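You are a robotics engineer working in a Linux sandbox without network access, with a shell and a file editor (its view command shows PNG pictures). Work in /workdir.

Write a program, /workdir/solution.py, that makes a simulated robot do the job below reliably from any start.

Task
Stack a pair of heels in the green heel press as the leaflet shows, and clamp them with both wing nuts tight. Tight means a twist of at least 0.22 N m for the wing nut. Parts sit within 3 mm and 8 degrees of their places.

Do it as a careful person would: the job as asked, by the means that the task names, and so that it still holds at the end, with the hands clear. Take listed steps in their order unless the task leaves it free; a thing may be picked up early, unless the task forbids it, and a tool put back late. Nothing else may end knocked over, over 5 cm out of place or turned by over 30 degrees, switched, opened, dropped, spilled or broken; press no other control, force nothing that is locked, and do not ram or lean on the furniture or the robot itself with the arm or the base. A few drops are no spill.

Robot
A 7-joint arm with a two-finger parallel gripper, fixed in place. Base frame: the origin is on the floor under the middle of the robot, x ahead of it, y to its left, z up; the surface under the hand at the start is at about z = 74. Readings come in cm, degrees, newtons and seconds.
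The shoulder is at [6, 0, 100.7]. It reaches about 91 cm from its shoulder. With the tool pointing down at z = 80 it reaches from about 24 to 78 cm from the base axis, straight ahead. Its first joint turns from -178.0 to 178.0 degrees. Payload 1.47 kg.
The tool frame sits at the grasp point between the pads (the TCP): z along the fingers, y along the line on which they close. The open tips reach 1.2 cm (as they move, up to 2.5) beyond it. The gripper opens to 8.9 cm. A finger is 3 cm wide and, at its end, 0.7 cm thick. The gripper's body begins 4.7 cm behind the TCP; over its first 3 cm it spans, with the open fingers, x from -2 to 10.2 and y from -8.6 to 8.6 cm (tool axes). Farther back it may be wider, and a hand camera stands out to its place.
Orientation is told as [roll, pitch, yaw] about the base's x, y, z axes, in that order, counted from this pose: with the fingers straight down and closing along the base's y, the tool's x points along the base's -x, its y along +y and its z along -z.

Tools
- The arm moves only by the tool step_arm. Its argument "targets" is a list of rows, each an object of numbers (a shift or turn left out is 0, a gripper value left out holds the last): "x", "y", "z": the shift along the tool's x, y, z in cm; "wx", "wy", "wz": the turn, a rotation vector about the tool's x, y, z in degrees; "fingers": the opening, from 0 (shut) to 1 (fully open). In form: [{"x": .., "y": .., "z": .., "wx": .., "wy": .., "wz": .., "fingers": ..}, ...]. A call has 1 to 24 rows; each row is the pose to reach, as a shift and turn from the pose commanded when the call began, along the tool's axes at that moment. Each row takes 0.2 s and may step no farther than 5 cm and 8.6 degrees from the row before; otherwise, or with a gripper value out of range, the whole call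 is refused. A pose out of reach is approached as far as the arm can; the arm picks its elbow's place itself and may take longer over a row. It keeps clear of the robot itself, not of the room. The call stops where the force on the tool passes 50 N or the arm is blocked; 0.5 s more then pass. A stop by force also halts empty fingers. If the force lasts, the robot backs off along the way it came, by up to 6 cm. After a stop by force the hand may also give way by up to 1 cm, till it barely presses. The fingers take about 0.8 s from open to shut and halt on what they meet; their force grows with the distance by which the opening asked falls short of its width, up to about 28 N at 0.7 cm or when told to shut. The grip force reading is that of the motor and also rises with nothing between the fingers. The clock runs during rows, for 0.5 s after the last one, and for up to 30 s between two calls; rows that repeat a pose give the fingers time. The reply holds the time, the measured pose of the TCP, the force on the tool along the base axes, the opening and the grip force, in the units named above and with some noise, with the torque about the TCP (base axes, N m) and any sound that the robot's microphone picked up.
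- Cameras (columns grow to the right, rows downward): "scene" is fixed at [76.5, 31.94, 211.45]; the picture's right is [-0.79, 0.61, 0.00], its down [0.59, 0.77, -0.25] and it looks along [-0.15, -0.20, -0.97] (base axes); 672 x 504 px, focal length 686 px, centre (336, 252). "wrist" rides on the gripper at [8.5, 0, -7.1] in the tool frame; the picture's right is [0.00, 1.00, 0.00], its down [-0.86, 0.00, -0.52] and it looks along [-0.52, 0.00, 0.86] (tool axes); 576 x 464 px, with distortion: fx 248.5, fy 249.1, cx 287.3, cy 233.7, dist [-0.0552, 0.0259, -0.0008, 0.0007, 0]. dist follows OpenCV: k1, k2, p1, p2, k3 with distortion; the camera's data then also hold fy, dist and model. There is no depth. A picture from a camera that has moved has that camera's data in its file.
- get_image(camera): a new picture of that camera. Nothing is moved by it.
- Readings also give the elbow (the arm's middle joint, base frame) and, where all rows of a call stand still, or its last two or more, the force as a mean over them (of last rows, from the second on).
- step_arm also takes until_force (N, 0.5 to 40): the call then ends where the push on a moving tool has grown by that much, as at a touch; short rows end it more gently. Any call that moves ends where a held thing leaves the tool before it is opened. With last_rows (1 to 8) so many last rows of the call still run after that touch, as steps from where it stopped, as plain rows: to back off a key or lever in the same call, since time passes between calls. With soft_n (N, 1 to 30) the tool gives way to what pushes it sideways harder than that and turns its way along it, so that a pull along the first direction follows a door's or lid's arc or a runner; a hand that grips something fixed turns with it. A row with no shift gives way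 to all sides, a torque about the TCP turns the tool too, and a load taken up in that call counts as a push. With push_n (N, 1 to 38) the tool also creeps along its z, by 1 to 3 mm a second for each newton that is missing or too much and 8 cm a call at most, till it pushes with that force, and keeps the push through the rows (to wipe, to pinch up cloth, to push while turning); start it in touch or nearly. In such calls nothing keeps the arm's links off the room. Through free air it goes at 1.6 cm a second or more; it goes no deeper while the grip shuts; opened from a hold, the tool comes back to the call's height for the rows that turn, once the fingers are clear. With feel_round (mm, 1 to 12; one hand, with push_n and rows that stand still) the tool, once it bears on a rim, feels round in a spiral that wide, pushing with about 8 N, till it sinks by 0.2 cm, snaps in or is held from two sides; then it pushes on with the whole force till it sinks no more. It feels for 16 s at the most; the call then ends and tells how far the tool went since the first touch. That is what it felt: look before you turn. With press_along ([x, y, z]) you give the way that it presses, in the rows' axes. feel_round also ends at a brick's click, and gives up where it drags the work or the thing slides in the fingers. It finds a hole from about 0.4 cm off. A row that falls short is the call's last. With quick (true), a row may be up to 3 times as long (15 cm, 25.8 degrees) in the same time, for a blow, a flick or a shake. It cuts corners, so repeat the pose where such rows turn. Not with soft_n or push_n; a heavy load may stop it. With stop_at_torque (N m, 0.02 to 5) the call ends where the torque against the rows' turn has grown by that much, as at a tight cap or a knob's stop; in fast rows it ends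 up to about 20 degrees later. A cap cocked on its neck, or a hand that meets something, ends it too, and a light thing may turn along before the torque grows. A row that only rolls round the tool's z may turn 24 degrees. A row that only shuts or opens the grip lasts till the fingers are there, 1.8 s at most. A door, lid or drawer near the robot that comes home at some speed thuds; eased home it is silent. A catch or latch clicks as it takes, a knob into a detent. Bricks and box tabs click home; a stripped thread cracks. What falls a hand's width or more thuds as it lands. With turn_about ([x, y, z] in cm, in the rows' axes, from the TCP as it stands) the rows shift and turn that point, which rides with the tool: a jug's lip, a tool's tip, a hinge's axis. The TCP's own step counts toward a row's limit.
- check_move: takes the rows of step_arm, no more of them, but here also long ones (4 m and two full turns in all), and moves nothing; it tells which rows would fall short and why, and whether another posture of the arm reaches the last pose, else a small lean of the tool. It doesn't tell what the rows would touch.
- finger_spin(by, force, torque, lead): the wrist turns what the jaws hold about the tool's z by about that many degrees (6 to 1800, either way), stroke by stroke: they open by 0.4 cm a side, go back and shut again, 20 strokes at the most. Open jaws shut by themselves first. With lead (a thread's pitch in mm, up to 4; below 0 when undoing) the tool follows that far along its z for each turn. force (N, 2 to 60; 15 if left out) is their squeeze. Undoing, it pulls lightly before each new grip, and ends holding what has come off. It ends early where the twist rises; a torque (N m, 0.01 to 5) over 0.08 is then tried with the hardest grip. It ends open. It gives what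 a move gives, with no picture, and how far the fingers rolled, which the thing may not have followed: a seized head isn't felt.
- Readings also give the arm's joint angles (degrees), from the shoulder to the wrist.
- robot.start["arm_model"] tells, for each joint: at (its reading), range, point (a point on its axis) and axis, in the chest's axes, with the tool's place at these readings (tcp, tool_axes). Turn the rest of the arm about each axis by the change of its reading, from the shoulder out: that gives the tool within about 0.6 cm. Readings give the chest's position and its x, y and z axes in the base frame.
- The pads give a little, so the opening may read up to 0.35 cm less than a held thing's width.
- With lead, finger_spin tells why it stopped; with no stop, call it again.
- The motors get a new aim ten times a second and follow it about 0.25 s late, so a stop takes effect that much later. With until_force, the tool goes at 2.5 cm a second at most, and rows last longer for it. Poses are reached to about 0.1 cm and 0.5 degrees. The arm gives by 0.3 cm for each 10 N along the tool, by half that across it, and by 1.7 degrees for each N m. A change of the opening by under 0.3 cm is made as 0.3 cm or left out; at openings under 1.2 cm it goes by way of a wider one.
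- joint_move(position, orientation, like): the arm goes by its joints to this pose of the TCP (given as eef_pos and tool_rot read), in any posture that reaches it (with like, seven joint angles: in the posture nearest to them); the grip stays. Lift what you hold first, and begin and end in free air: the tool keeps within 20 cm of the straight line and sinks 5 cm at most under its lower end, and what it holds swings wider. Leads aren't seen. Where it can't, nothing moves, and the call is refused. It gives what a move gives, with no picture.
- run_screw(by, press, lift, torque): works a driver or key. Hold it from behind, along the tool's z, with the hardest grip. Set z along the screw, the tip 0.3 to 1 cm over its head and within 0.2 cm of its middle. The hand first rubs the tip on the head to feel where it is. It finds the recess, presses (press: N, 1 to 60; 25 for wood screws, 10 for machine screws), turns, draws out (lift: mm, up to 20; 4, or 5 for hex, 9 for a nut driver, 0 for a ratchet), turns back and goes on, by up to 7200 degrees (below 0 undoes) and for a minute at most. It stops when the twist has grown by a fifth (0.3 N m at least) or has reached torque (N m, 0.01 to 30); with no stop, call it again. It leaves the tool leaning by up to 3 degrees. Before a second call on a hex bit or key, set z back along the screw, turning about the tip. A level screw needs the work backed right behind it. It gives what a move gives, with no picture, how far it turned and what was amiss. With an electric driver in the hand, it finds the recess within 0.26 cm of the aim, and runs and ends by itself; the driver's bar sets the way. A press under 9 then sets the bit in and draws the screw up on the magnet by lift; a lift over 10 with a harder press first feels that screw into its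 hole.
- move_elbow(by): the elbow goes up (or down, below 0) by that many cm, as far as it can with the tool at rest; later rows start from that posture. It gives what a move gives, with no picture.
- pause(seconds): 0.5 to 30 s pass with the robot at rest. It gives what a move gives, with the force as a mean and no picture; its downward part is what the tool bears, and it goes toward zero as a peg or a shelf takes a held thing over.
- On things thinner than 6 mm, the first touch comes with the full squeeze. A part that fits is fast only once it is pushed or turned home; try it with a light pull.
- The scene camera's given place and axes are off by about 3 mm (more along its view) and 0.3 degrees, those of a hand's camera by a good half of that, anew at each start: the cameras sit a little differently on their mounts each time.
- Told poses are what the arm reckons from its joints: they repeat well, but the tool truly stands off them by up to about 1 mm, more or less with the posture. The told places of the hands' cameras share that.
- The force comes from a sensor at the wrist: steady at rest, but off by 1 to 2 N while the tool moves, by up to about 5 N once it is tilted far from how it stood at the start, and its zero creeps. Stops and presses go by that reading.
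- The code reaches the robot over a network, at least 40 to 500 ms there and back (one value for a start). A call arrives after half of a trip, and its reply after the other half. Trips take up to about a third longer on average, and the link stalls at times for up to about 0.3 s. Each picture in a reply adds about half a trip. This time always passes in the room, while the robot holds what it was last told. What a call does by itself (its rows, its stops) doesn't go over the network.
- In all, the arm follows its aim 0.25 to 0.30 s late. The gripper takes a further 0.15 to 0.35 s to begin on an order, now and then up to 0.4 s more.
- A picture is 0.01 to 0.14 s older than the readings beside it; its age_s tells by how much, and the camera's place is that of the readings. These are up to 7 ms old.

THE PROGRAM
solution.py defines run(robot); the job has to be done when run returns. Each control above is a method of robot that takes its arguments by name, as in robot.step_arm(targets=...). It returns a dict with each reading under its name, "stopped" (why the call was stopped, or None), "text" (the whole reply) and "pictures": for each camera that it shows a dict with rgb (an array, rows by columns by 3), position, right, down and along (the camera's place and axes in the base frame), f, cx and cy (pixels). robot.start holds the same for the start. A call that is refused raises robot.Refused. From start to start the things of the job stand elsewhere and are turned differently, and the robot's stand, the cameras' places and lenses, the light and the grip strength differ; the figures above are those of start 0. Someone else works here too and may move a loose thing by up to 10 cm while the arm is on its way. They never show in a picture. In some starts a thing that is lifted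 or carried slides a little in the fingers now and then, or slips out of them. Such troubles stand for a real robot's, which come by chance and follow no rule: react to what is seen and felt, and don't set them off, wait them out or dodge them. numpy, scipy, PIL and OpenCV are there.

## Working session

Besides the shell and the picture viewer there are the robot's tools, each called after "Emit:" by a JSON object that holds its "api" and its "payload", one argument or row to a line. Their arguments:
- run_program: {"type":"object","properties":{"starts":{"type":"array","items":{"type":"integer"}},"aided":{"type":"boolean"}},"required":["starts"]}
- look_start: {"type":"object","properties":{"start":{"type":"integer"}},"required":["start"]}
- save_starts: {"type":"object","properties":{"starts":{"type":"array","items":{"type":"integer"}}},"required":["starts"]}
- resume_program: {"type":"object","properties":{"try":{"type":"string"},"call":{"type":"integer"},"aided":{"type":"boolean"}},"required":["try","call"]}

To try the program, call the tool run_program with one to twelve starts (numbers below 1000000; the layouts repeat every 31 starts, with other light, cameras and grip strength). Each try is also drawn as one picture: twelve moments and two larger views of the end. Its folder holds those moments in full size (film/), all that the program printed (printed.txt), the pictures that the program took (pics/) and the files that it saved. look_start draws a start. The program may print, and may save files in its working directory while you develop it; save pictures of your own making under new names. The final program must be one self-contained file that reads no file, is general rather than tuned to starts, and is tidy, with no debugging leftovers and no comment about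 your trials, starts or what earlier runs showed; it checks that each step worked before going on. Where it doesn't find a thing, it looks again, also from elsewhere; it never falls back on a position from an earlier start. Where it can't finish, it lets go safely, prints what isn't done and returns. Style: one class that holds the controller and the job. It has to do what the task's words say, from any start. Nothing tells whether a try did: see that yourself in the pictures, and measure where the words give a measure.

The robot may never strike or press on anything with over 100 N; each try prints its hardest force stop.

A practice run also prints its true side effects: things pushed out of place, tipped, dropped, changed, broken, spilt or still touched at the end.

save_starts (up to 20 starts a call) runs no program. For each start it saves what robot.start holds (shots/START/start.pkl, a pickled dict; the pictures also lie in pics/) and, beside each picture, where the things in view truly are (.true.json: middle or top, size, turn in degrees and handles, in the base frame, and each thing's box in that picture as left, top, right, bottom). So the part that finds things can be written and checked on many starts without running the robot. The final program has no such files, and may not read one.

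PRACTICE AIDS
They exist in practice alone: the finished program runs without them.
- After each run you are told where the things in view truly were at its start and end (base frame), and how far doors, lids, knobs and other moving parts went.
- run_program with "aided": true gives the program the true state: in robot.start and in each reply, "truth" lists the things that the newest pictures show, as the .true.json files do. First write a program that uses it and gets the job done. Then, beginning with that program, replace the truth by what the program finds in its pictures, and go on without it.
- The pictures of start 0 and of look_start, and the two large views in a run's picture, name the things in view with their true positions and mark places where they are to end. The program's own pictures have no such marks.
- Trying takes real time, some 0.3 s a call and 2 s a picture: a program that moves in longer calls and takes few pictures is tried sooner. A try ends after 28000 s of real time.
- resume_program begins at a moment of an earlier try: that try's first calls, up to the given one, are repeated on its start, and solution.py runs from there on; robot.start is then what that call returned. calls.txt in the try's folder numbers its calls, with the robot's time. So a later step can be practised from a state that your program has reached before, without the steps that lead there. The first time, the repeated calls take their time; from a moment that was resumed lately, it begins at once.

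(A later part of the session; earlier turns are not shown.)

```bash
cd /workdir && ls && wc -l src/*.py && cat src/a_geometry.py src/b_models.py
```

```text
base.py
cam.py
cont.sh
dbg
dv.py
ed.py
lg.sh
lib.py
mk.sh
mont.py
nl.sh
p1.py
pics
runs
shots
solution.py
src
start0
t1.py
t10.py
t11.py
t12.py
t13.py
t14.py
t15.py
t16.py
t17.py
t18.py
t19.py
t2.py
t20.py
t3.py
t4.py
t5.py
t6.py
t7.py
t8.py
t9.py
v
  272 src/a_geometry.py
  119 src/b_models.py
  255 src/c_vision.py
  386 src/d_finding.py
  185 src/e_grasps.py
  911 src/f_job.py
 2128 total
"""Stack a pair of heels in the green heel press and clamp them with both wing nuts.

Lengths are in cm and angles in degrees. A pose is a 4 x 4 matrix in the base frame.
The press frame lies on the bench midway between the studs: x runs from stud to stud
and y points to the round backs of the heels.
"""
from contextlib import suppress
from itertools import islice, product
from types import SimpleNamespace

import cv2
import numpy as np
from scipy.spatial import ConvexHull
from scipy.spatial.transform import Rotation

# ------------------------------------------------------------------------------ poses

X, Y, Z = 0, 1, 2
UP = np.array([0.0, 0.0, 1.0])


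def rotations(axis, radians):
    """Rotation matrices about one coordinate axis, for any array of angles."""
    i, j = (axis + 1) % 3, (axis + 2) % 3
    matrix = np.zeros(np.shape(radians) + (3, 3))
    matrix[..., axis, axis] = 1
    matrix[..., i, i] = matrix[..., j, j] = np.cos(radians)
    matrix[..., j, i] = np.sin(radians)
    matrix[..., i, j] = -matrix[..., j, i]
    return matrix


def frame(axes, origin=(0, 0, 0)):
    pose = np.eye(4)
    pose[:3, :3], pose[:3, 3] = axes, origin
    return pose


def shift(x=0.0, y=0.0, z=0.0):
    return frame(np.eye(3), (x, y, z))


def turn(axis, degrees):
    return frame(rotations(axis, np.radians(degrees)))


def twist(values):
    """The pose given by a shift and a rotation vector."""
    return frame(Rotation.from_rotvec(values[3:], degrees=True).as_matrix(), values[:3])


def untwist(pose):
    return np.r_[pose[:3, 3], Rotation.from_matrix(pose[:3, :3]).as_rotvec(degrees=True)]


def inverse(pose):
    return frame(pose[:3, :3].T, -pose[:3, :3].T @ pose[:3, 3])


def carry(pose, points):
    return np.asarray(points, float) @ pose[:3, :3].T + pose[:3, 3]


def raised(pose, height):
    return shift(z=height) @ pose


def heading(pose):
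    return np.degrees(np.arctan2(pose[1, 0], pose[0, 0]))


def tilt(pose):
    return np.degrees(np.arccos(np.clip(pose[2, 2], -1, 1)))


def apart(first, second):
    """Horizontal distance between two poses."""
    return np.linalg.norm(first[:2, 3] - second[:2, 3])


def alike(first, second, distance=2.5, angle=14):
    """Whether two poses are nearly the same."""
    difference = untwist(inverse(first) @ second)
    return np.linalg.norm(difference[:3]) < distance and np.linalg.norm(difference[3:]) < angle


def unit(vectors):
    return vectors / (np.linalg.norm(vectors, axis=-1, keepdims=True) + 1e-12)


def box(xs, ys, zs):
    return np.array(list(product(xs, ys, zs)), float)


def arc(centre, radius, first, last, count):
    angles = np.radians(np.linspace(first, last, count))
    return np.asarray(centre) + radius * np.c_[np.cos(angles), np.sin(angles)]


def circle(centre, radius, count=12):
    return arc(centre, radius, 0, 360, count + 1)[:-1]


def level(outline, height):
    return np.c_[outline, np.full(len(outline), height)]


def prism(outline, bottom, top):
    return np.r_[level(outline, bottom), level(outline, top)]


def rectangle(half_x, half_y):
    return np.array([[half_x, -half_y], [half_x, half_y], [-half_x, half_y], [-half_x, -half_y]])


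# -------------------------------------------------------------------------------- arm

BENCH_Z = 74.0
SHOULDER = np.array([6.0, 0.0, 100.7])
UPPER_ARM = np.array([5.25, 0.0, 29.3])
FOREARM = np.array([-7.75, 0.0, 34.25])
HAND = np.array([-7.6, 0.0, 24.68])
FLANGE_TO_TOOL = np.diag([-1.0, -1.0, 1.0])
TOOL_DOWN = turn(Y, 180)
JOINT_RANGE = np.array([[-168, 168], [-70, 112], [-80, 80], [34, 184],
                        [-95, 95], [-60, 170], [-168, 168]])
FULL_OPENING = 8.89
PAD_HALF = 1.55
CAMERA_AT = np.array([8.5, 0.0, -7.1])
CAMERA_LOOK = np.array([-0.518, 0.0, 0.855])


def hand(yaw, lean=0.0):
    """Tool axes with the camera towards `yaw` and the fingers leaning out that way."""
    return turn(Z, yaw) @ turn(Y, -lean) @ turn(X, 180)


def links(joints):
    """Frames of the forearm and of the next two links, all at the wrist point, and the tool's."""
    q = np.radians(joints)
    upper = rotations(Z, q[0]) @ rotations(Y, q[1]) @ rotations(Z, q[2])
    fore = upper @ rotations(Y, q[3])
    fork = fore @ rotations(Z, q[4])
    last = fork @ rotations(Y, q[5])
    wrist = SHOULDER + upper @ UPPER_ARM + fore @ FOREARM
    return (frame(fore, wrist), frame(fork, wrist), frame(last, wrist),
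            frame(last @ rotations(Z, q[6]) @ FLANGE_TO_TOOL, wrist + last @ HAND))


def forward(joints):
    return links(joints)[-1]


def postures(tool):
    """Joint angles that reach a tool pose, one or more for each angle of the last joint."""
    q7 = np.radians(np.arange(-168, 169, 3.0))
    last = tool[:3, :3] @ FLANGE_TO_TOOL @ rotations(Z, -q7)
    wrist = tool[:3, 3] - last @ HAND - SHOULDER
    upper, fore = np.linalg.norm(UPPER_ARM), np.linalg.norm(FOREARM)
    bend = ((wrist ** 2).sum(1) - upper ** 2 - fore ** 2) / (2 * upper * fore)
    q4 = (np.arccos(np.clip(bend, -1, 1)) + np.arctan2(UPPER_ARM[0], UPPER_ARM[2])
          - np.arctan2(FOREARM[0], FOREARM[2]))
    in_fore = FOREARM + np.einsum("nji,j->ni", rotations(Y, q4), UPPER_ARM)
    in_hand = np.einsum("nji,nj->ni", last, wrist)
    sine = -in_hand[:, 1] / np.minimum(in_fore[:, 0], -1e-6)
    solvable = (abs(bend) < 1) & (abs(sine) < 1)
    found = []
    for q5 in (np.arcsin(np.clip(sine, -1, 1)), np.pi - np.arcsin(np.clip(sine, -1, 1))):
        q6 = (np.arctan2(in_fore[:, 0] * np.cos(q5), in_fore[:, 2])
              - np.arctan2(in_hand[:, 0], in_hand[:, 2]))
        arm = last @ rotations(Y, -q6) @ rotations(Z, -q5) @ rotations(Y, -q4)
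        for side in (1, -1):
            q1 = np.arctan2(side * arm[:, 1, 2], side * arm[:, 0, 2])
            q2 = side * np.arccos(np.clip(arm[:, 2, 2], -1, 1))
            q3 = np.arctan2(side * arm[:, 2, 1], -side * arm[:, 2, 0])
            found.append(np.degrees(np.c_[q1, q2, q3, q4, q5, q6, q7])[solvable])
    joints = (np.concatenate(found) + 180) % 360 - 180
    return joints[((joints >= JOINT_RANGE[:, 0]) & (joints <= JOINT_RANGE[:, 1])).all(1)]


def strain(joints):
    """How awkward postures are: elbow swung aside, arm stretched or a joint near its end."""
    q = np.asarray(joints).T
    return (abs(q[2]) + 0.3 * abs(q[4]) + 2 * np.maximum(0, abs(q[6]) - 150)
            + 3 * np.maximum(0, 50 - q[3]) + 2 * np.maximum(0, q[3] - 152))


def posture(tool, near=None):
    """The easiest posture for a tool pose, or the one closest to `near`; None if out of reach."""
    joints = postures(tool)
    if not len(joints):
        return None
    cost = strain(joints)
    if near is not None:
        cost = 0.2 * cost + abs(joints - near).sum(1)
    return joints[cost.argmin()]


def tip_reach(opening):
    """How far the fingertips stand beyond the TCP: they swing forward as they close."""
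    return np.sqrt(5.5 ** 2 - (opening / 2 - 0.9) ** 2) - 2.934


def finger_pieces(opening):
    """Convex pieces of both fingers and their links, in the tool frame."""
    tip, pad = tip_reach(opening), opening / 2
    pieces = [
        box((-PAD_HALF, PAD_HALF), (pad, pad + 0.72), (tip - 3.9, tip)),
        box((-1.1, 1.1), (pad + 0.3, pad + 1.42), (tip - 4.5, tip - 1.25)),
        np.r_[box((-1.2, 1.2), (pad + 0.3, pad + 1.5), (tip - 3.3,)),
              box((-1.2, 1.2), (pad + 1.0, pad + 3.7), (tip - 5.6, tip - 7.0))],
        np.r_[box((-1.9, 1.9), (pad + 0.35, pad + 1.85), (tip - 3.9, tip - 4.9)),
              box((-1.9, 1.9), (1.2, 3.2), (-7.6,))],
        np.r_[box((-1.2, 1.2), (pad + 2.0, pad + 4.1), (tip - 6.2,)),
              box((-1.2, 1.2), (3.0, 5.8), (-8.6,))],
    ]
    return pieces + [piece * (1, -1, 1) for piece in pieces]


def finger_probes(opening):
    """Points on the fingers that stand for them when clearance is checked."""
    tip, pad = tip_reach(opening), opening / 2
    across = np.linspace(-PAD_HALF, PAD_HALF, 7)
    link = np.linspace(-1.9, 1.9, 6)
    points = np.r_[box(across, (pad, pad + 0.72), tip - np.array([0, 0.7, 1.5, 2.3, 3.1])),
                   box((-1.1, 0, 1.1), (pad + 1.42,), (tip - 1.25, tip - 2.2, tip - 3.3)),
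                   box(link, (pad + 0.35, pad + 1.1, pad + 1.85), (tip - 4,)),
                   box(link, 0.8 * pad + np.array([0.5, 1.3, 2.1]), (tip - 5.2,)),
                   box(link, 0.6 * pad + np.array([0.7, 1.5, 2.3]), (tip - 6.3,)),
                   box((-1.2, -0.4, 0.4, 1.2), (pad + 2.6,), (tip - 4.6,)),
                   box((-1.2, -0.4, 0.4, 1.2), (pad + 3.3, pad + 4.0), (tip - 5.6, tip - 7))]
    return np.r_[points, points * (1, -1, 1)]


LINK_BALLS = (
    np.array([[7.75, -8, -34.25, 8], [6, 0, -34.25, 8], [0, 0, -30, 6], [0, 0, -25, 5.2],
              [0, 0, -20, 5]]),
    np.array([[0, 0, -15, 5], [0, -3, -11.5, 4.8], [0, -5.5, -7.5, 4.6], [0, -6, -3.5, 4.6],
              [0, -5.5, 0, 5.2], [0, 2, 0, 5.5]]),
    np.array([[-3.8, 0, 0, 5.5], [-7.6, 0, -0.3, 5.5], [-7.6, 0, 4.5, 5.2], [-7.6, 0, 8.7, 5]]),
    np.r_[np.c_[box((-1, 1), np.arange(-3.3, 3.4, 1.1), (-5.7,)), np.full(14, 1.1)],
          np.c_[box((-1.5, 0, 1.5), np.arange(-4.5, 4.6, 1.5), (-7.6,)), np.full(21, 1.4)],
          np.c_[box((-1, 1), (-3, 0, 3), (-9.6, -12.5)), np.full(12, 3.0)],
          np.c_[box((7.4, 9.2), (-1.2, 1.2), (-7.2, -9.2)), np.full(8, 1.5)],
          [[6.5, 0, -12, 2], [-3.5, 0, -12, 2.4]]],
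)


def arm_balls(joints):
    """Balls (centre and radius) that cover the arm from the elbow to the palm and the camera."""
    return np.concatenate([np.c_[carry(link, balls[:, :3]), balls[:, 3]]
                           for link, balls in zip(links(joints), LINK_BALLS)])


def solid(points):
    """Face planes of the convex body that reaches from the points down through the bench."""
    planes = ConvexHull(np.r_[points, level(points[:, :2], BENCH_Z - 40)]).equations
    planes = planes[planes[:, 2] > -0.5]
    return planes[np.unique(planes.round(3), axis=0, return_index=True)[1]]


def bundle(solids):
    """Solids packed for `gaps`."""
    return np.concatenate(solids), np.cumsum([0] + [len(s) for s in solids[:-1]])


def gaps(points, bundled):
    """Distance from each point to the nearest solid; negative inside one."""
    planes, starts = bundled
    return np.maximum.reduceat(points @ planes[:, :3].T + planes[:, 3], starts, axis=1).min(1)


# ------------------------------------------------------------------------------ parts

LAYERS = ("dark lift", "pale lift", "oxblood lift", "tan lift", "rubber top piece")
CAUL, BAR, NUT = "wooden caul", "pressure bar", "wing nut"
PRESS, RACK, LEAFLET = "heel press", "bar rest", "leaflet"
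WANTED = {**dict.fromkeys(LAYERS, 2), CAUL: 1, BAR: 1, NUT: 2}

LAYER_THICKNESS = 0.8
BREAST_Y = -2.3
PLATE_TOP, PIN_TOP, BAR_TOP, STUD_TOP = 1.6, 5.6, 7.6, 8.7
HEEL_X, HEEL_Y, STUD_X = 4.0, -0.12, 10.5
RACK_TOP, RACK_AHEAD = 1.2, 3.3
HUB_RADIUS, HUB_HEIGHT, WING_SPAN, THREAD_PITCH = 0.8, 1.25, 4.4, 0.125
WING = np.array([[0.75, 0.25], [1.2, 0.35], [2.2, 1.25], [2.15, 2.05], [1.92, 2.3],
                 [1.5, 2.3], [1.2, 2.12], [0.7, 1.35]])

STEP, HOLE, LINE = 0, 1, 2


def trace(corners, spacing, style=STEP, facing=UP):
    """Samples along a closed polygon: point, tangent, the way it must be seen from, style.

    With facing None a sample is seen from outside the polygon, which runs anticlockwise.
    """
    sides = np.roll(corners, -1, 0) - corners
    ends = np.cumsum(np.linalg.norm(sides, axis=1))
    count = max(int(ends[-1] / spacing), 8)
    along = (np.arange(count) + 0.5) * ends[-1] / count
    side = np.searchsorted(ends, along)
    tangents = unit(sides)[side]
    points = corners[side] + sides[side] - tangents * (ends[side] - along)[:, None]
    faces = np.cross(tangents, UP) if facing is None else np.tile(facing, (count, 1))
    return np.c_[points, tangents, faces, np.full(count, style)]


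def slab(outline, thickness, holes, hole_radius, spacing, colour):
    """A flat part with holes. Its frame lies in its underside, midway between the holes."""
    top = trace(level(outline, thickness), spacing)
    rims = [trace(level(circle(at, hole_radius, 48), thickness), 0.13, HOLE) for at in holes]
    edges = np.concatenate([top, trace(level(outline, 0), 2 * spacing, facing=None)] + rims)
    return SimpleNamespace(outline=outline, thickness=thickness, top=top, edges=edges,
                           colour=np.array(colour), pieces=[prism(outline, 0, thickness)],
                           skin=prism(top[::2, :2], 0, thickness))


def heel_outline(width, length, breast=BREAST_Y):
    radius = width / 2
    return np.r_[[[-0.945 * radius, breast], [0.945 * radius, breast]],
                 arc((0, breast + length - radius), radius, 0, 180, 19)]


def heel_layer(width, length, colour):
    model = slab(heel_outline(width, length), LAYER_THICKNESS, [(0, -1.1), (0, 1.1)],
                 0.22, 0.3, colour)
    model.width, model.length = width, length
    return model


def clamp_bar(width, thickness, colour):
    model = slab(rectangle(12, width / 2), thickness, [(-STUD_X, 0), (STUD_X, 0)],
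                 0.46, 0.5, colour)
    model.width = width
    return model


def wing_nut():
    """Its frame lies in the foot of the hub: z along the bore, x along the wings."""
    wing = prism(WING, -0.17, 0.17)[:, [0, 2, 1]]
    hub, bore = circle((0, 0), HUB_RADIUS, 24), circle((0, 0), 0.4, 48)
    rims = [trace(level(bore, HUB_HEIGHT), 0.15, HOLE), trace(level(bore, 0), 0.15, HOLE, -UP),
            trace(level(hub, 0), 0.25, facing=-UP)]
    blade = trace(level(WING, 0), 0.3)[:, [0, 2, 1]]
    return SimpleNamespace(pieces=[prism(hub, 0, HUB_HEIGHT), wing, wing * (-1, 1, 1)],
                           edges=np.concatenate(rims),
                           skin=np.r_[prism(hub[::2], 0, HUB_HEIGHT), blade, blade * (-1, 1, 1)])


def heel_press():
    plate = np.concatenate([arc((x, y), 1.2, first, first + 90, 4) for x, y, first in (
        (11.7, 3.8, 0), (-11.7, 3.8, 90), (-11.7, -3.35, 180), (11.7, -3.35, 270))])
    lines = [trace(level(heel_outline(6.12, 6.12, -2.58) + (x, 0), PLATE_TOP + 0.04), 0.3, LINE)
             for x in (-HEEL_X, HEEL_X)]
    screws = [trace(level(circle(at, 0.38, 48), PLATE_TOP + 0.06), 0.2)
              for at in product((-11.51, 11.51), (-3.32, 3.7))]
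    studs = [prism(circle((x, 0), 0.42, 8), 0, STUD_TOP) for x in (-STUD_X, STUD_X)]
    pins = [box((x - 0.2, x + 0.2), (-1.45, 1.2), (0, PIN_TOP)) for x in (-HEEL_X, HEEL_X)]
    return SimpleNamespace(edges=np.concatenate(lines + screws),
                           pieces=[prism(plate, 0, PLATE_TOP)] + studs + pins)


def bar_rest():
    rails = [rectangle(0.6, 4.8) + (x, 0) for x in (-7, 7)]
    return SimpleNamespace(
        edges=np.concatenate([trace(level(rail, RACK_TOP), 0.4) for rail in rails]),
        pieces=[prism(rail, 0, RACK_TOP) for rail in rails] + [prism(rectangle(7, 0.9), 0, 0.4)])


def leaflet():
    """A card on a stand. Its frame lies under the middle of the lower edge; it leans along y."""
    face = np.array([[-21, 0, 0.7], [21, 0, 0.7], [21, 15.0, 26.7], [-21, 15.0, 26.7]])
    return SimpleNamespace(edges=trace(face, 1.5, facing=np.array([0, -0.866, 0.5])),
                           pieces=[np.r_[face, box((-21, 21), (0, 19.3), (0,))]])


MODELS = {
    "dark lift": heel_layer(5.8, 5.8, (-0.54, 0.14, -0.11)),
    "pale lift": heel_layer(5.4, 5.5, (0.37, -0.03, -0.04)),
    "oxblood lift": heel_layer(5.0, 5.2, (-0.44, 0.56, -0.21)),
    "tan lift": heel_layer(4.6, 4.9, (-0.06, 0.27, 0.30)),
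    "rubber top piece": heel_layer(4.3, 4.7, (-0.9, -0.18, -0.29)),
    CAUL: clamp_bar(3.6, 1.2, (0.4, 0.06, 0.05)),
    BAR: clamp_bar(2.0, 0.8, (0.4, -0.14, -0.24)),
    NUT: wing_nut(),
    PRESS: heel_press(),
    RACK: bar_rest(),
    LEAFLET: leaflet(),
}
```

```bash
cd /workdir && cat src/c_vision.py
```

```text
# ----------------------------------------------------------------------------- vision

TO_TONES = np.array([[1 / 3, 1, 0], [1 / 3, -1, 1], [1 / 3, 0, -1]], np.float32)


def make_view(picture, mount=None, tool=None, opening=None):
    """A picture with its camera. For the wrist camera the gripper's own image is masked.

    `tones` holds the logarithms of brightness, of red over green and of green over blue,
    each counted from that of the bench.
    """
    rgb = np.asarray(picture["rgb"], np.float32)
    axes = np.c_[picture["right"], picture["down"], picture["along"]]
    told = frame(Rotation.from_matrix(axes).as_matrix(), picture["position"])
    view = SimpleNamespace(
        rgb=rgb, tones=np.log(rgb + 8) @ TO_TONES, told=told, tool=tool,
        eye=told if mount is None else told @ mount,
        focal=np.array([picture["f"], picture.get("fy") or picture["f"]]),
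        centre=np.array([picture["cx"], picture["cy"]]),
        lens=np.zeros(5) if picture.get("dist") is None else np.array(picture["dist"]),
        usable=np.zeros(rgb.shape[:2], np.uint8))
    view.usable[2:-2, 2:-2] = 1
    if tool is not None:
        view.usable[int(project(view, carry(tool, [2.0, 0, -4.7]))[1]) - 22:] = 0
        for piece in finger_pieces(opening):
            hide(view, carry(tool, piece))
    view.tones -= bench_tones(view)
    return view


def bench_tones(view):
    """The usual tones of the wooden bench in a picture."""
    tones = cv2.blur(view.tones, (5, 5))[::4, ::4][view.usable[::4, ::4] > 0]
    usual = np.array([np.median(tones[:, 0]), 0.15, 0.27])
    for spread, share in ((0.13, 75), (0.09, 75), (0.06, 50), (0.05, 50)):
        wooden = (abs(tones - usual) < (0.45 if share == 50 else 2, spread, spread)).all(1)
        if wooden.sum() > 50:
            usual = np.r_[np.percentile(tones[wooden, 0], share), np.median(tones[wooden, 1:], 0)]
    return usual.astype(np.float32)


def project(view, points):
    local = (points - view.eye[:3, 3]) @ view.eye[:3, :3]
    depth = np.maximum(local[..., 2], 0.5)
    x, y = np.clip(local[..., 0] / depth, -3, 3), np.clip(local[..., 1] / depth, -3, 3)
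    k1, k2, p1, p2, k3 = view.lens
    r2 = x * x + y * y
    gain = 1 + r2 * (k1 + r2 * (k2 + r2 * k3))
    bent = np.stack([x * gain + 2 * p1 * x * y + p2 * (r2 + 2 * x * x),
                     y * gain + p1 * (r2 + 2 * y * y) + 2 * p2 * x * y], -1)
    return bent * view.focal + view.centre


def hide(view, points):
    """Mark the image of a convex body as not to be used."""
    few = points[::len(points) // 13 + 1]
    points = np.r_[points, np.linspace(few[None], few[:, None], 9).reshape(-1, 3)]
    local = carry(inverse(view.eye), points)
    points = points[np.linalg.norm(local[:, :2], axis=1) < 2.8 * local[:, 2]]
    if len(points) > 2:
        hull = cv2.convexHull(project(view, points).round().astype(np.int32))
        cv2.fillConvexPoly(view.usable, hull, 0)
        cv2.polylines(view.usable, [hull], True, 0, 5)


def hide_thing(view, kind, pose, margin=0.0):
    for piece in MODELS[kind].pieces:
        points = carry(pose, piece)
        hide(view, points + margin * unit((points - points.mean(0)) * (1, 1, 0)))


def copy(view):
    """The same view with a mask of its own."""
    return SimpleNamespace(**{**vars(view), "usable": view.usable.copy()})


def sample(image, pixels, how=cv2.INTER_LINEAR):
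    """Image values at an array of pixel positions; zero outside the image."""
    pixels = np.asarray(pixels, np.float32)
    rows = pixels.reshape(-1, pixels.shape[-2], 2)
    return cv2.remap(image, rows, None, how).reshape(pixels.shape[:-1] + image.shape[2:])


def in_sight(view, points):
    return sample(view.usable, project(view, points), cv2.INTER_NEAREST) > 0


def plan_view(view, centre, half, cell):
    """The picture as seen from straight above, on the level plane through `centre`."""
    count = int(round(half / cell))
    steps = np.arange(-count, count + 1) * cell
    points = np.asarray(centre) + np.stack(np.broadcast_arrays(steps, steps[:, None], 0.0), -1)
    pixels = project(view, points)
    per_cell = cell * view.focal[0] / (view.eye[2, 3] - centre[2])
    tones = cv2.GaussianBlur(view.tones, (0, 0), max(0.4 * per_cell, 0.4))
    return sample(tones, pixels), sample(view.usable, pixels, cv2.INTER_NEAREST) > 0, points


def silhouette(pieces, eye):
    """Samples along the outline of a group of convex pieces, as seen from `eye`."""
    ahead = unit(-eye)
    side = unit(np.cross(ahead, UP + (0.13, 0.07, 0)))
    axes = np.c_[side, np.cross(side, ahead), ahead]

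    def flatten(points):
        local = (points - eye) @ axes
        return local[:, :2] / local[:, 2:] * np.linalg.norm(eye)

    hulls = [ConvexHull(flatten(piece)) for piece in pieces]
    rims = []
    for piece, hull in zip(pieces, hulls):
        rim = trace(piece[hull.vertices], 0.15, facing=-ahead)
        for other in hulls:
            if other is not hull:
                depth = flatten(rim[:, :3]) @ other.equations[:, :2].T + other.equations[:, 2]
                rim = rim[depth.max(1) > 0.06]
        rims.append(rim)
    return np.concatenate(rims)


def visible_edges(view, kind, pose):
    """The edge samples of a thing that face the camera, in the thing's own frame."""
    model = MODELS[kind]
    eye = carry(inverse(pose), view.eye[:3, 3])
    facing = (unit(eye - model.edges[:, :3]) * model.edges[:, 6:9]).sum(1)
    if kind == NUT:
        return np.r_[silhouette(model.pieces, eye), model.edges[facing > 0.4]]
    return model.edges[facing > 0.1]


def find_edges(view, points, tangents, styles, reach):
    """Search across each predicted edge: its pixel normal, the offset found and the contrast."""
    pixels = project(view, points)
    along = unit(project(view, points + 0.02 * tangents) - pixels)
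    normals = np.c_[-along[:, 1], along[:, 0]]
    steps = np.arange(-np.ceil(reach) - 2, np.ceil(reach) + 2.1, 0.5)
    lines = pixels[:, None] + steps[:, None] * normals[:, None]
    colours = sum(sample(view.rgb, lines + k * along[:, None]) for k in (-0.8, 0, 0.8)) / 3
    scale = colours.mean((1, 2))[:, None] + 25
    rise = colours[:, 5:-3] - colours[:, 3:-5]
    grey = colours.mean(2)
    contrast = np.sqrt(rise.mean(2) ** 2 + 6 * rise.var(2))
    contrast = np.where(styles[:, None] == HOLE, rise.mean(2), contrast)
    ridge = grey[:, 4:-4] - (grey[:, :-8] + grey[:, 8:]) / 2
    contrast = np.where(styles[:, None] == LINE, ridge, contrast) / scale
    steps = steps[4:-4]
    before, here, after = contrast[:, :-2], contrast[:, 1:-1], contrast[:, 2:]
    peaks = np.where((here >= before) & (here > after), np.maximum(here, 0), 0)
    best = (np.sqrt(peaks) * np.exp(-(steps[1:-1] / reach) ** 2)).argmax(1)
    pick = np.arange(len(best)), best
    bulge = np.minimum(before[pick] + after[pick] - 2 * here[pick], -1e-9)
    offsets = steps[1:-1][best] + np.clip(0.25 * (before[pick] - after[pick]) / bulge, -0.3, 0.3)
    return normals, offsets, peaks[pick]


def measure_edges(view, kind, pose, reach):
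    """Edge points in sight, their offsets, contrasts, pixels per cm of shift and styles."""
    edges = visible_edges(view, kind, pose)
    edges = edges[in_sight(view, carry(pose, edges[:, :3]))] if len(edges) else edges
    if len(edges) < 8:
        return None
    points = carry(pose, edges[:, :3])
    normals, offsets, contrast = find_edges(view, points, edges[:, 3:6] @ pose[:3, :3].T,
                                            edges[:, 9], reach)
    moved = project(view, points[:, None] + 0.01 * np.eye(3)) - project(view, points)[:, None]
    return points, offsets, contrast, np.einsum("nij,nj->ni", moved, normals) * 100, edges[:, 9]


def fit(views, kind, pose, spread, axes=np.eye(3), reaches=(5, 3.5, 2.5, 2, 2), mount_spread=None):
    """Move a thing's pose until its edges lie on those in the pictures.

    `spread` tells how far each shift and turn, along `axes`, may be off beforehand.
    With `mount_spread` the camera's place on the wrist is fitted too and set in the views.
    """
    spreads = np.r_[spread, np.zeros(6) if mount_spread is None else mount_spread] + 1e-5
    values = np.zeros(12)
    pivot = frame(axes, pose[:3, 3])
    if mount_spread is not None:
        values[6:] = untwist(inverse(views[0].told) @ views[0].eye)
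    current = pose
    for reach in reaches:
        rows, offsets, weights = [], [], []
        for view in views:
            measured = measure_edges(view, kind, current, reach)
            if measured is None:
                continue
            points, offset, contrast, slope, _ = measured
            about_thing = np.radians(np.cross(points - current[:3, 3], slope))
            about_eye = np.radians(np.cross(points - view.eye[:3, 3], slope))
            rows.append(np.c_[slope @ axes, about_thing @ axes,
                              -slope @ view.eye[:3, :3], -about_eye @ view.eye[:3, :3]])
            offsets.append(offset)
            weights.append(contrast ** 2 / (contrast ** 2 + 0.06 ** 2))
        if not rows:
            break
        rows, offsets, weights = map(np.concatenate, (rows, offsets, weights))
        step = np.zeros(12)
        for tolerance in (reach, reach / 2, reach / 4, reach / 5):
            trust = weights / (1 + ((offsets - rows @ step) / tolerance) ** 2) ** 2
            step = np.linalg.solve((rows.T * trust) @ rows + np.diag(spreads ** -2),
                                   (rows.T * trust) @ offsets - values / spreads ** 2)
        values += step
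        current = pivot @ twist(values[:6]) @ inverse(pivot) @ pose
        if mount_spread is not None:
            for view in views:
                view.eye = view.told @ twist(values[6:])
    return current


def support(view, kind, pose, style=None):
    """The share of a thing's edges in sight that the picture bears out, and the share in sight."""
    measured = measure_edges(view, kind, pose, 2.5)
    if measured is None:
        return 0.0, 0.0
    _, offsets, contrast, _, styles = measured
    agree = np.clip(contrast / 0.05 - 0.3, 0, 1) * np.exp(-offsets ** 2)
    all_styles = visible_edges(view, kind, pose)[:, 9]
    if style is not None:
        agree, all_styles = agree[styles == style], all_styles[all_styles == style]
    return agree.sum() / max(len(agree), 1), len(agree) / max(len(all_styles), 1)


def edge_field(tones, seen):
    """For twelve directions, how clearly an edge runs that way at each cell of a plan view."""
    tones = tones * np.array([1, 1.6, 1.6], np.float32)
    dx, dy = (cv2.Sobel(tones, cv2.CV_32F, *order, scale=0.125) for order in ((1, 0), (0, 1)))
    xx, yy, xy = (dx * dx).sum(2), (dy * dy).sum(2), (dx * dy).sum(2)
    gain = cv2.erode(seen.astype(np.uint8), np.ones((3, 3))) / (xx + yy + np.float32(0.05 ** 2))
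    return [((yy - xx) * np.float32(np.cos(angle)) - xy * np.float32(2 * np.sin(angle))) * gain
            for angle in np.radians(np.arange(0, 360, 30))]


def sweep(field, cell, outlines, margin):
    """Slide outlines (points and tangents) over an edge field: best score and outline per cell."""
    size = field[0].shape[0] - 2 * margin
    best, which = np.full((size, size), -1, np.float32), np.zeros((size, size), int)
    for index, (points, tangents) in enumerate(outlines):
        cells = np.clip(np.round(points[:, :2] / cell).astype(int), -margin, margin) + margin
        ways = np.round(np.degrees(np.arctan2(tangents[:, 1], tangents[:, 0])) / 15).astype(int)
        total = np.zeros((size, size), np.float32)
        for (column, row), way in zip(cells.tolist(), (ways % 12).tolist()):
            total += field[way][row:row + size, column:column + size]
        total /= len(cells)
        which[total > best] = index
        best = np.maximum(best, total)
    return best, which


def summits(score, least, spacing, count):
    """Rows and columns of the highest local maxima of a score map."""
    top = cv2.dilate(score, np.ones((2 * spacing + 1,) * 2))
    rows, columns = np.nonzero((score >= top) & (score > least))
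    return [(rows[i], columns[i]) for i in np.argsort(-score[rows, columns])[:count]]
```

```bash
cd /workdir && cat src/d_finding.py
```

```text
# ---------------------------------------------------------------------------- finding

def ramp(values, zero, one):
    return np.clip((values - zero) / (one - zero), 0, 1)


def heights(kind, pose):
    return carry(pose, MODELS[kind].skin)[:, 2]


def spot_press(view):
    """Likely poses of the press, best first: green patches of its size and shape."""
    cell = 0.5
    tones, seen, points = plan_view(view, (30, 0, BENCH_Z + PLATE_TOP), 80, cell)
    green = ramp(tones[..., 1], -0.19, -0.29) * ramp(tones[..., 2], -0.38, -0.3)
    green = np.where(seen, green, 0).astype(np.float32)
    middle = (len(green) - 1) / 2
    best, best_yaw = np.zeros_like(green), np.zeros_like(green)
    for yaw in range(0, 180, 3):
        aligned = cv2.getRotationMatrix2D((middle, middle), yaw, 1)
        turned = cv2.warpAffine(green, aligned, green.shape)
        inner, outer = (cv2.boxFilter(turned, -1, size, normalize=False)
                        for size in ((51, 19), (59, 27)))
        score = cv2.warpAffine((2 * inner - outer) / (51 * 19), aligned, green.shape,
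                               flags=cv2.WARP_INVERSE_MAP | cv2.INTER_LINEAR)
        best_yaw[score > best] = yaw
        best = np.maximum(best, score)
    return [(best[at], shift(*points[at][:2], BENCH_Z) @ turn(Z, best_yaw[at]))
            for at in summits(best, 0.25, 20, 3)]


def confirm_press(view, guess):
    """The press's pose, the right way round, if its white heel outlines show near the guess."""
    poses = [fit([view], PRESS, guess @ shift(x, y) @ turn(Z, yaw), (1, 1, 0.05, 0, 0, 3),
                 reaches=(7, 5, 3.5, 2.5, 2))
             for x, y, yaw in product((0, -1, 1), (0, -1, 1), (0, 180))]
    best = max(poses, key=lambda pose: support(view, PRESS, pose)[0])
    return best if support(view, PRESS, best)[0] > 0.5 else None


def spot_leaflets(views, press):
    """Poses of the cards that stand behind the press: paper within an outline, none round it."""
    lower = np.linspace(-19, 19, 12)[:, None] * (1, 0, 0) + (0, 0, 0.7)
    slope = np.array([0, 0.5, 0.866])
    side = np.linspace(1, 16, 8)[:, None] * slope + (21, 0, 0.7)
    rims = [(lower, 0.9 * slope), (side, (-0.9, 0, 0)), (side * (-1, 1, 1), (0.9, 0, 0))]
    places = box(np.arange(-80, 30, 0.75), np.arange(9, 30, 0.75), (0,))
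    papers = [(ramp(tones[..., 2], -0.1, -0.18) * ramp(tones[..., 0], -0.9, -0.6))
              for tones in (cv2.GaussianBlur(view.tones, (0, 0), 1.2) for view in views)]
    rated = []
    for yaw in range(-9, 10, 3):
        score = np.zeros(len(places))
        for rim, inward in rims:
            total = count = 0
            inner, outer = (carry(press, places[:, None] + carry(turn(Z, yaw), points))
                            for points in (rim + inward, rim - inward))
            for view, paper in zip(views, papers):
                inner_at, outer_at = project(view, inner), project(view, outer)
                seen = sample(view.usable, inner_at) * sample(view.usable, outer_at)
                total += (seen * (sample(paper, inner_at) - sample(paper, outer_at))).sum(1)
                count += seen.sum(1, dtype=float)
            score += total / (count + 3)
        rated += [(score[i], press @ shift(*places[i]) @ turn(Z, yaw))
                  for i in np.nonzero(score > 0.8)[0]]
    found = []
    for score, pose in sorted(rated, key=lambda entry: -entry[0]):
        if all(apart(pose, other) > 41 for other in found):
            found.append(fit(views, LEAFLET, pose, (0.7, 0.7, 0.2, 0, 0, 2)))
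    return found


def outline_places(view, kinds, centre, half, height, yaws, cell, least, count):
    """Poses at which the top face of one of the kinds, at that height, matches the edges."""
    margin = int(max(np.linalg.norm(MODELS[kind].outline, axis=1).max() for kind in kinds) / cell)
    tones, seen, points = plan_view(view, (*centre[:2], height), half + (margin + 1) * cell, cell)
    tried = list(product(kinds, yaws))
    outlines = [(carry(turn(Z, yaw), MODELS[kind].top[::2, :3]),
                 carry(turn(Z, yaw), MODELS[kind].top[::2, 3:6])) for kind, yaw in tried]
    score, which = sweep(edge_field(tones, seen), cell, outlines, margin + 1)
    places = []
    for row, column in summits(score, least, int(1.5 / cell), count):
        kind, yaw = tried[which[row, column]]
        x, y, _ = points[row + margin + 1, column + margin + 1]
        places.append(shift(x, y, height - MODELS[kind].thickness) @ turn(Z, yaw))
    return places


def face_tones(view, kind, pose):
    """The tones of a flat part's top face, its brightness counted from the bench round it."""
    model = MODELS[kind]
    rim = model.top[:, :3]
    inward = np.cross(UP, model.top[:, 3:6])
    face = carry(pose, np.r_[rim + 0.45 * inward, rim + 0.8 * inward])
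    ring = carry(pose, np.r_[rim - 1.6 * inward, rim - 2.6 * inward, rim - 3.6 * inward])
    face, ring = (sample(view.tones, project(view, points))[in_sight(view, points)]
                  for points in (face, ring))
    if len(face) < 10:
        return np.full(3, 9.0)
    bench = ring[(abs(ring[:, 1:]) < 0.09).all(1), 0]
    return np.median(face, 0) - (np.median(bench) if len(bench) > 10 else 0, 0, 0)


def colour_gap(tones, kind):
    return np.linalg.norm((tones - MODELS[kind].colour) / (0.35, 0.12, 0.13))


def sighting(view, kind, pose):
    """A part as one picture shows it; `trust` tells how well, and how much of it, is seen."""
    agree, seen = support(view, kind, pose)
    if kind == NUT:
        sound = agree > 0.45 and brass_overlap(view, pose) > 0.55
    else:
        holes, holes_seen = support(view, kind, pose, HOLE)
        sound = (agree > (0.55 if kind in LAYERS else 0.68) and holes > 0.35 and holes_seen > 0.4
                 and colour_gap(face_tones(view, kind, pose), kind) < 2.4)
    return SimpleNamespace(kind=kind, pose=pose, views=[view], agree=agree, fallen=False,
                           trust=agree * seen if sound and seen > 0.5 else 0.0)


def unseen(kind, pose, fallen=False):
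    """A part that is taken to be at a pose; a `fallen` one may lie on or against anything."""
    return SimpleNamespace(kind=kind, pose=pose, views=[], trust=0.1, fallen=fallen)


def settle_flat(views, kind, pose):
    """Fit a flat part as lying level, or as propped up on something if that fits clearly better."""
    reaches = (6, 5, 3.5, 2.5, 2, 2)
    flat = fit(views, kind, pose, (0.5, 0.5, 0.05, 0, 0, 8), reaches=reaches)
    propped = fit(views, kind, flat, (0.5, 0.5, 0.7, 4, 6, 3), flat[:3, :3], reaches)
    gain = np.mean([support(v, kind, propped)[0] - support(v, kind, flat)[0] for v in views])
    propped = raised(propped, max(0, BENCH_Z - 0.05 - heights(kind, propped).min()))
    moved = abs(heights(kind, propped) - heights(kind, flat)).max()
    return propped if (gain > 0.02 if kind == CAUL else gain > 0.1 and moved > 0.4) else flat


def spot_bars(view, kind, centre, half, bottoms):
    found = [sighting(view, kind, settle_flat([view], kind, pose)) for bottom in bottoms
             for pose in outline_places(view, [kind], centre, half, bottom + MODELS[kind].thickness,
                                        range(0, 180, 2), 0.25, 0.35, 3)
             if colour_gap(face_tones(view, kind, pose), kind) < 3]
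    return sorted((part for part in found if part.trust), key=lambda part: -part.trust)[:1]


def spot_layers(view, centre, half, bottom):
    found = []
    for pose in outline_places(view, LAYERS, centre, half, bottom + LAYER_THICKNESS,
                               range(0, 360, 15), 0.2, 0.38, 25):
        tones = face_tones(view, LAYERS[-1], pose)
        kind = min(LAYERS, key=lambda kind: colour_gap(tones, kind))
        if colour_gap(tones, kind) < 2.6 and all(apart(pose, part.pose) > 3 for part in found):
            part = sighting(view, kind, settle_flat([view], kind, pose))
            if part.trust:
                found.append(part)
    return found


def brass(view):
    """How much each pixel looks like brass."""
    if not hasattr(view, "brass"):
        _, red, yellow = np.moveaxis(cv2.GaussianBlur(view.tones, (0, 0), 0.7), 2, 0)
        likeness = ramp(yellow - 0.9 * red, 0.17, 0.3) * ramp(yellow, 0.15, 0.3)
        view.brass = cv2.morphologyEx(likeness, cv2.MORPH_CLOSE, np.ones((3, 3)))
    return view.brass * view.usable


def nut_image(view, pose, corner, size):
    image = np.zeros((size, size), np.uint8)
    for piece in MODELS[NUT].pieces:
        pixels = (project(view, carry(pose, piece)) - corner) * 16
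        cv2.fillConvexPoly(image, cv2.convexHull(pixels.astype(np.int32)), 1, shift=4)
    return image


def nut_window(view, pose):
    """Corner and size of a square of the picture round a nut."""
    middle = carry(pose, (0, 0, 1.1))
    half = int(3.6 * view.focal[0] / ((middle - view.eye[:3, 3]) @ view.eye[:3, 2]).clip(5))
    return project(view, middle).round() - half, 2 * half + 1


def cut_out(image, corner, size):
    return cv2.warpAffine(image, np.c_[np.eye(2), -corner], (size, size))


def brass_overlap(view, pose):
    window = nut_window(view, pose)
    drawn = nut_image(view, pose, *window) * cut_out(view.usable, *window)
    seen = cut_out(brass(view), *window)
    return (drawn * seen).sum() / max(np.maximum(drawn, seen).sum(), 1)


def on_level(view, pixel, height):
    """The point at a given height that shows at a pixel."""
    ray = cv2.undistortPoints(np.array([[(pixel - view.centre) / view.focal]]), np.eye(3),
                              view.lens)[0, 0]
    ray = view.eye[:3, :3] @ np.r_[ray, 1]
    return view.eye[:3, 3] + ray * (height - view.eye[2, 3]) / min(ray[2], -1e-3)


UPRIGHT = np.eye(4)
ON_ITS_SIDE = shift(0, 1.15, HUB_RADIUS) @ turn(X, 90)
WINGS_DOWN = shift(0, 0.33, 0) @ turn(X, 121) @ shift(0, HUB_RADIUS, -HUB_HEIGHT)
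NUT_RESTS = (UPRIGHT, ON_ITS_SIDE, WINGS_DOWN, ON_ITS_SIDE @ turn(Z, 18),
             ON_ITS_SIDE @ turn(Z, -18))


def under_nut(pose):
    """The level frame under a nut's middle, from which its rests are counted."""
    x, y, _ = carry(pose, (0, 0, 1.15))
    bottom = min(carry(pose, piece)[:, 2].min() for piece in MODELS[NUT].pieces)
    if tilt(pose) < 45:
        return shift(x, y, bottom) @ turn(Z, heading(pose))
    return shift(x, y, bottom) @ turn(Z, np.degrees(np.arctan2(pose[0, 2], -pose[1, 2])))


def settle_nut(views, unders):
    """The pose that fits best among all the ways in which a nut may rest on some frames."""
    poses = [fit(views, NUT, under @ rest, (0.4, 0.4, 0.05, 0, 0, 10))
             for under, rest in product(unders, NUT_RESTS)]
    return max(poses, key=lambda pose: sum(support(view, NUT, pose)[0] for view in views))


def nut_places(view, centre, half, bottom):
    """For each patch of brass, the frames on which a nut would cover it in each of its rests."""
    _, _, stats, middles = cv2.connectedComponentsWithStats((brass(view) > 0.5).astype(np.uint8))
    for area, middle in zip(stats[1:, cv2.CC_STAT_AREA], middles[1:]):
        x, y, _ = point = on_level(view, middle, bottom + 1)
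        size = area * ((point - view.eye[:3, 3]) @ view.eye[:3, 2] / view.focal[0]) ** 2
        if not 1.8 < size < 14 or abs(point[:2] - centre[:2]).max() > half:
            continue
        unders = []
        for rest in NUT_RESTS[:3]:
            poses = []
            for yaw in range(0, 360, 15):
                pose = shift(x, y, bottom) @ turn(Z, yaw) @ rest
                corner, width = nut_window(view, pose)
                drawn = np.argwhere(nut_image(view, pose, corner, width)).mean(0)[::-1] + corner
                poses.append(shift(*(point - on_level(view, drawn, bottom + 1))) @ pose)
            unders.append(max(poses, key=lambda pose: brass_overlap(view, pose)) @ inverse(rest))
        yield unders


def spot_nuts(view, centre, half, bottom):
    found = []
    for unders in nut_places(view, centre, half, bottom):
        part = sighting(view, NUT, settle_nut([view], unders))
        if part.trust and all(apart(part.pose, other.pose) > 2 for other in found):
            found.append(part)
    return found


def leaning_places(view, kind, centre, half):
    """Poses at which one face of a flat part, tilted any way and at any height, matches edges."""
    cell, rim = 0.3, MODELS[kind].top[::2, :6] * (1, 1, 0, 1, 1, 0)
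    yaws, ways = (range(0, 360, 15), range(0, 180, 30)) if kind in LAYERS else (range(0, 180, 2), [0])
    warps = [size * turn(Z, yaw - way)[:3, :3] * (1, squash, 1) @ turn(Z, way)[:3, :3]
             for size, squash, yaw, way in product((0.92, 1.02, 1.13), (1.13, 1, 0.85, 0.7, 0.55),
                                                   yaws, ways) if squash != 1 or way == 0]
    outlines = [(rim[:, :3] @ warp.T, rim[:, 3:] @ warp.T) for warp in warps]
    margin = int(1.3 * abs(rim).max() / cell) + 1
    tones, seen, points = plan_view(view, centre, half + margin * cell, cell)
    score, which = sweep(edge_field(tones, seen), cell, outlines, margin)
    for row, column in summits(score, 0.3, 2, 40):
        matched = points[row + margin, column + margin] + outlines[which[row, column]][0]
        matched = carry(inverse(view.eye), matched)
        _, turns, shifts, _ = cv2.solvePnPGeneric(rim[:, :3].copy(), matched[:, :2] / matched[:, 2:],
                                                  np.eye(3), None, flags=cv2.SOLVEPNP_IPPE)
        for rotation, origin in zip(turns, shifts):
            yield (view.eye @ twist(np.r_[origin.ravel(), np.degrees(rotation.ravel())])
                   @ shift(z=-MODELS[kind].thickness))


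def has_its_colour(view, kind, pose):
    """Whether a part's colour shows at a pose, in whatever light falls on it there."""
    if kind == NUT:
        return brass_overlap(view, pose) > 0.4
    tones = face_tones(view, kind, pose)
    tones[0] -= np.clip(tones[0] - MODELS[kind].colour[0], -0.5, 0.1)
    return colour_gap(tones, kind) < 1.8


def has_room(kind, pose, obstacles):
    """Whether a part could be at a pose without being inside the bench or a known thing."""
    skin = carry(pose, MODELS[kind].skin)
    core = 0.6 * skin + 0.4 * skin.mean(0)
    return skin[:, 2].min() > BENCH_Z - 0.4 and gaps(core, obstacles).min() > -0.25


def borne_out(views, kind, pose):
    """The share of a part's edges in sight that several pictures bear out."""
    agree, seen = np.array([support(view, kind, pose) for view in views]).T
    return agree @ seen / (seen.sum() + 0.3)


def lies_plainly(kind, pose):
    """Whether a part rests on the bench alone."""
    return heights(kind, pose).min() < BENCH_Z + 0.3 and (kind == NUT or tilt(pose) < 2.5)


def spot_fallen(views, kind, centre, obstacles):
    """The pose of a part that lies anyhow near a place, from pictures on all sides; or None."""
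    guesses = []
    for view in views:
        if kind == NUT:
            poses = (under @ rest for bottom in (0, PLATE_TOP, 4.5, BAR_TOP)
                     for unders in nut_places(view, centre, 14, BENCH_Z + bottom)
                     for under, rest in zip(unders, NUT_RESTS))
        else:
            poses = leaning_places(view, kind, centre, 14)
        poses = (pose for pose in poses if has_its_colour(view, kind, pose))
        for pose in islice(poses, 36 if kind == NUT else 12):
            ray = unit(pose[:3, 3] - view.eye[:3, 3])
            guesses += [shift(*depth * ray) @ pose for depth in (-1, 0, 1)]
    rated = []
    for guess in guesses:
        pose = fit(views, kind, guess, (1, 1, 1, 12, 12, 12), reaches=(9, 7, 5, 4, 3, 2.5, 2))
        if has_room(kind, pose, obstacles) and sum(has_its_colour(v, kind, pose) for v in views) > 1:
            rated.append((borne_out(views, kind, pose), pose))
    agree, pose = max(rated, key=lambda entry: entry[0], default=(0, None))
    DEBUG.append(sorted(rated, key=lambda entry: -entry[0]))
    if agree < 0.48:
        return None
    if kind != NUT and pose[2, 2] < 0:
        return pose @ shift(z=MODELS[kind].thickness) @ turn(Y, 180)
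    return pose


DEBUG = []


def sharpness(part):
    """How good a sighting is: much of the part seen, and from near by."""
    if not part.views:
        return 0.0
    return part.trust / np.linalg.norm(part.views[-1].eye[:3, 3] - part.pose[:3, 3])


def better_of(old, new):
    """What to believe of a part that is sighted again near its known place."""
    view, sharper = new.views[-1], max(old, new, key=sharpness)
    if old.kind not in LAYERS and old.views:
        views = old.views[-2:] + [view]
        if old.kind == NUT:
            pose = settle_nut(views, [under_nut(old.pose), under_nut(new.pose)])
        else:
            pose = settle_flat(views, old.kind, sharper.pose)
        both = sighting(view, old.kind, pose)
        if both.trust and both.agree > new.agree - 0.15:
            both.trust, both.views = max(old.trust, new.trust), views
            return both
    return new if sharpness(new) > 0.8 * sharpness(old) or apart(old.pose, new.pose) > 0.8 else old


def lingers(view, part):
    """Whether a part's colour still shows at its known place."""
    if part.kind == NUT:
        return brass_overlap(view, part.pose) > 0.3
    return colour_gap(face_tones(view, part.kind, part.pose), part.kind) < 1.1


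def looks_bare(tones, seen):
    """The cells of a plan view that have the bench's colour and no sharp edge."""
    slope = np.hypot(*(cv2.Sobel(tones[..., 0], cv2.CV_32F, *order, scale=0.125)
                       for order in ((1, 0), (0, 1))))
    odd = ((abs(tones[..., 1:]) > 0.085).any(2) | (slope > 0.11)) & seen
    odd = cv2.morphologyEx(odd.astype(np.uint8), cv2.MORPH_CLOSE, np.ones((3, 3)))
    return cv2.morphologyEx(odd, cv2.MORPH_OPEN, np.ones((3, 3))) == 0


def fit_in_hand(view, kind, tool, grip):
    """The pose of a held part and how well the picture bears it out."""
    pads = tool @ shift(z=1.9)
    best = 0.0, tool @ grip
    for slide, sink, swing in sorted(product((0, -0.6, 0.6), (0, 0.6, -0.6), (0, -18, 18)),
                                     key=np.count_nonzero):
        guess = pads @ shift(slide, 0, sink) @ turn(Y, swing) @ inverse(pads) @ tool @ grip
        pose = fit([view], kind, guess, (0.4, 0.2, 0.15, 2, 4, 5), tool[:3, :3],
                   (12, 9, 6, 4, 3, 2.5, 2))
        agree, seen = support(view, kind, pose)
        if agree > best[0] and seen > 0.2:
            best = agree, pose
        if best[0] > 0.7:
            break
    return best[1], best[0]
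```

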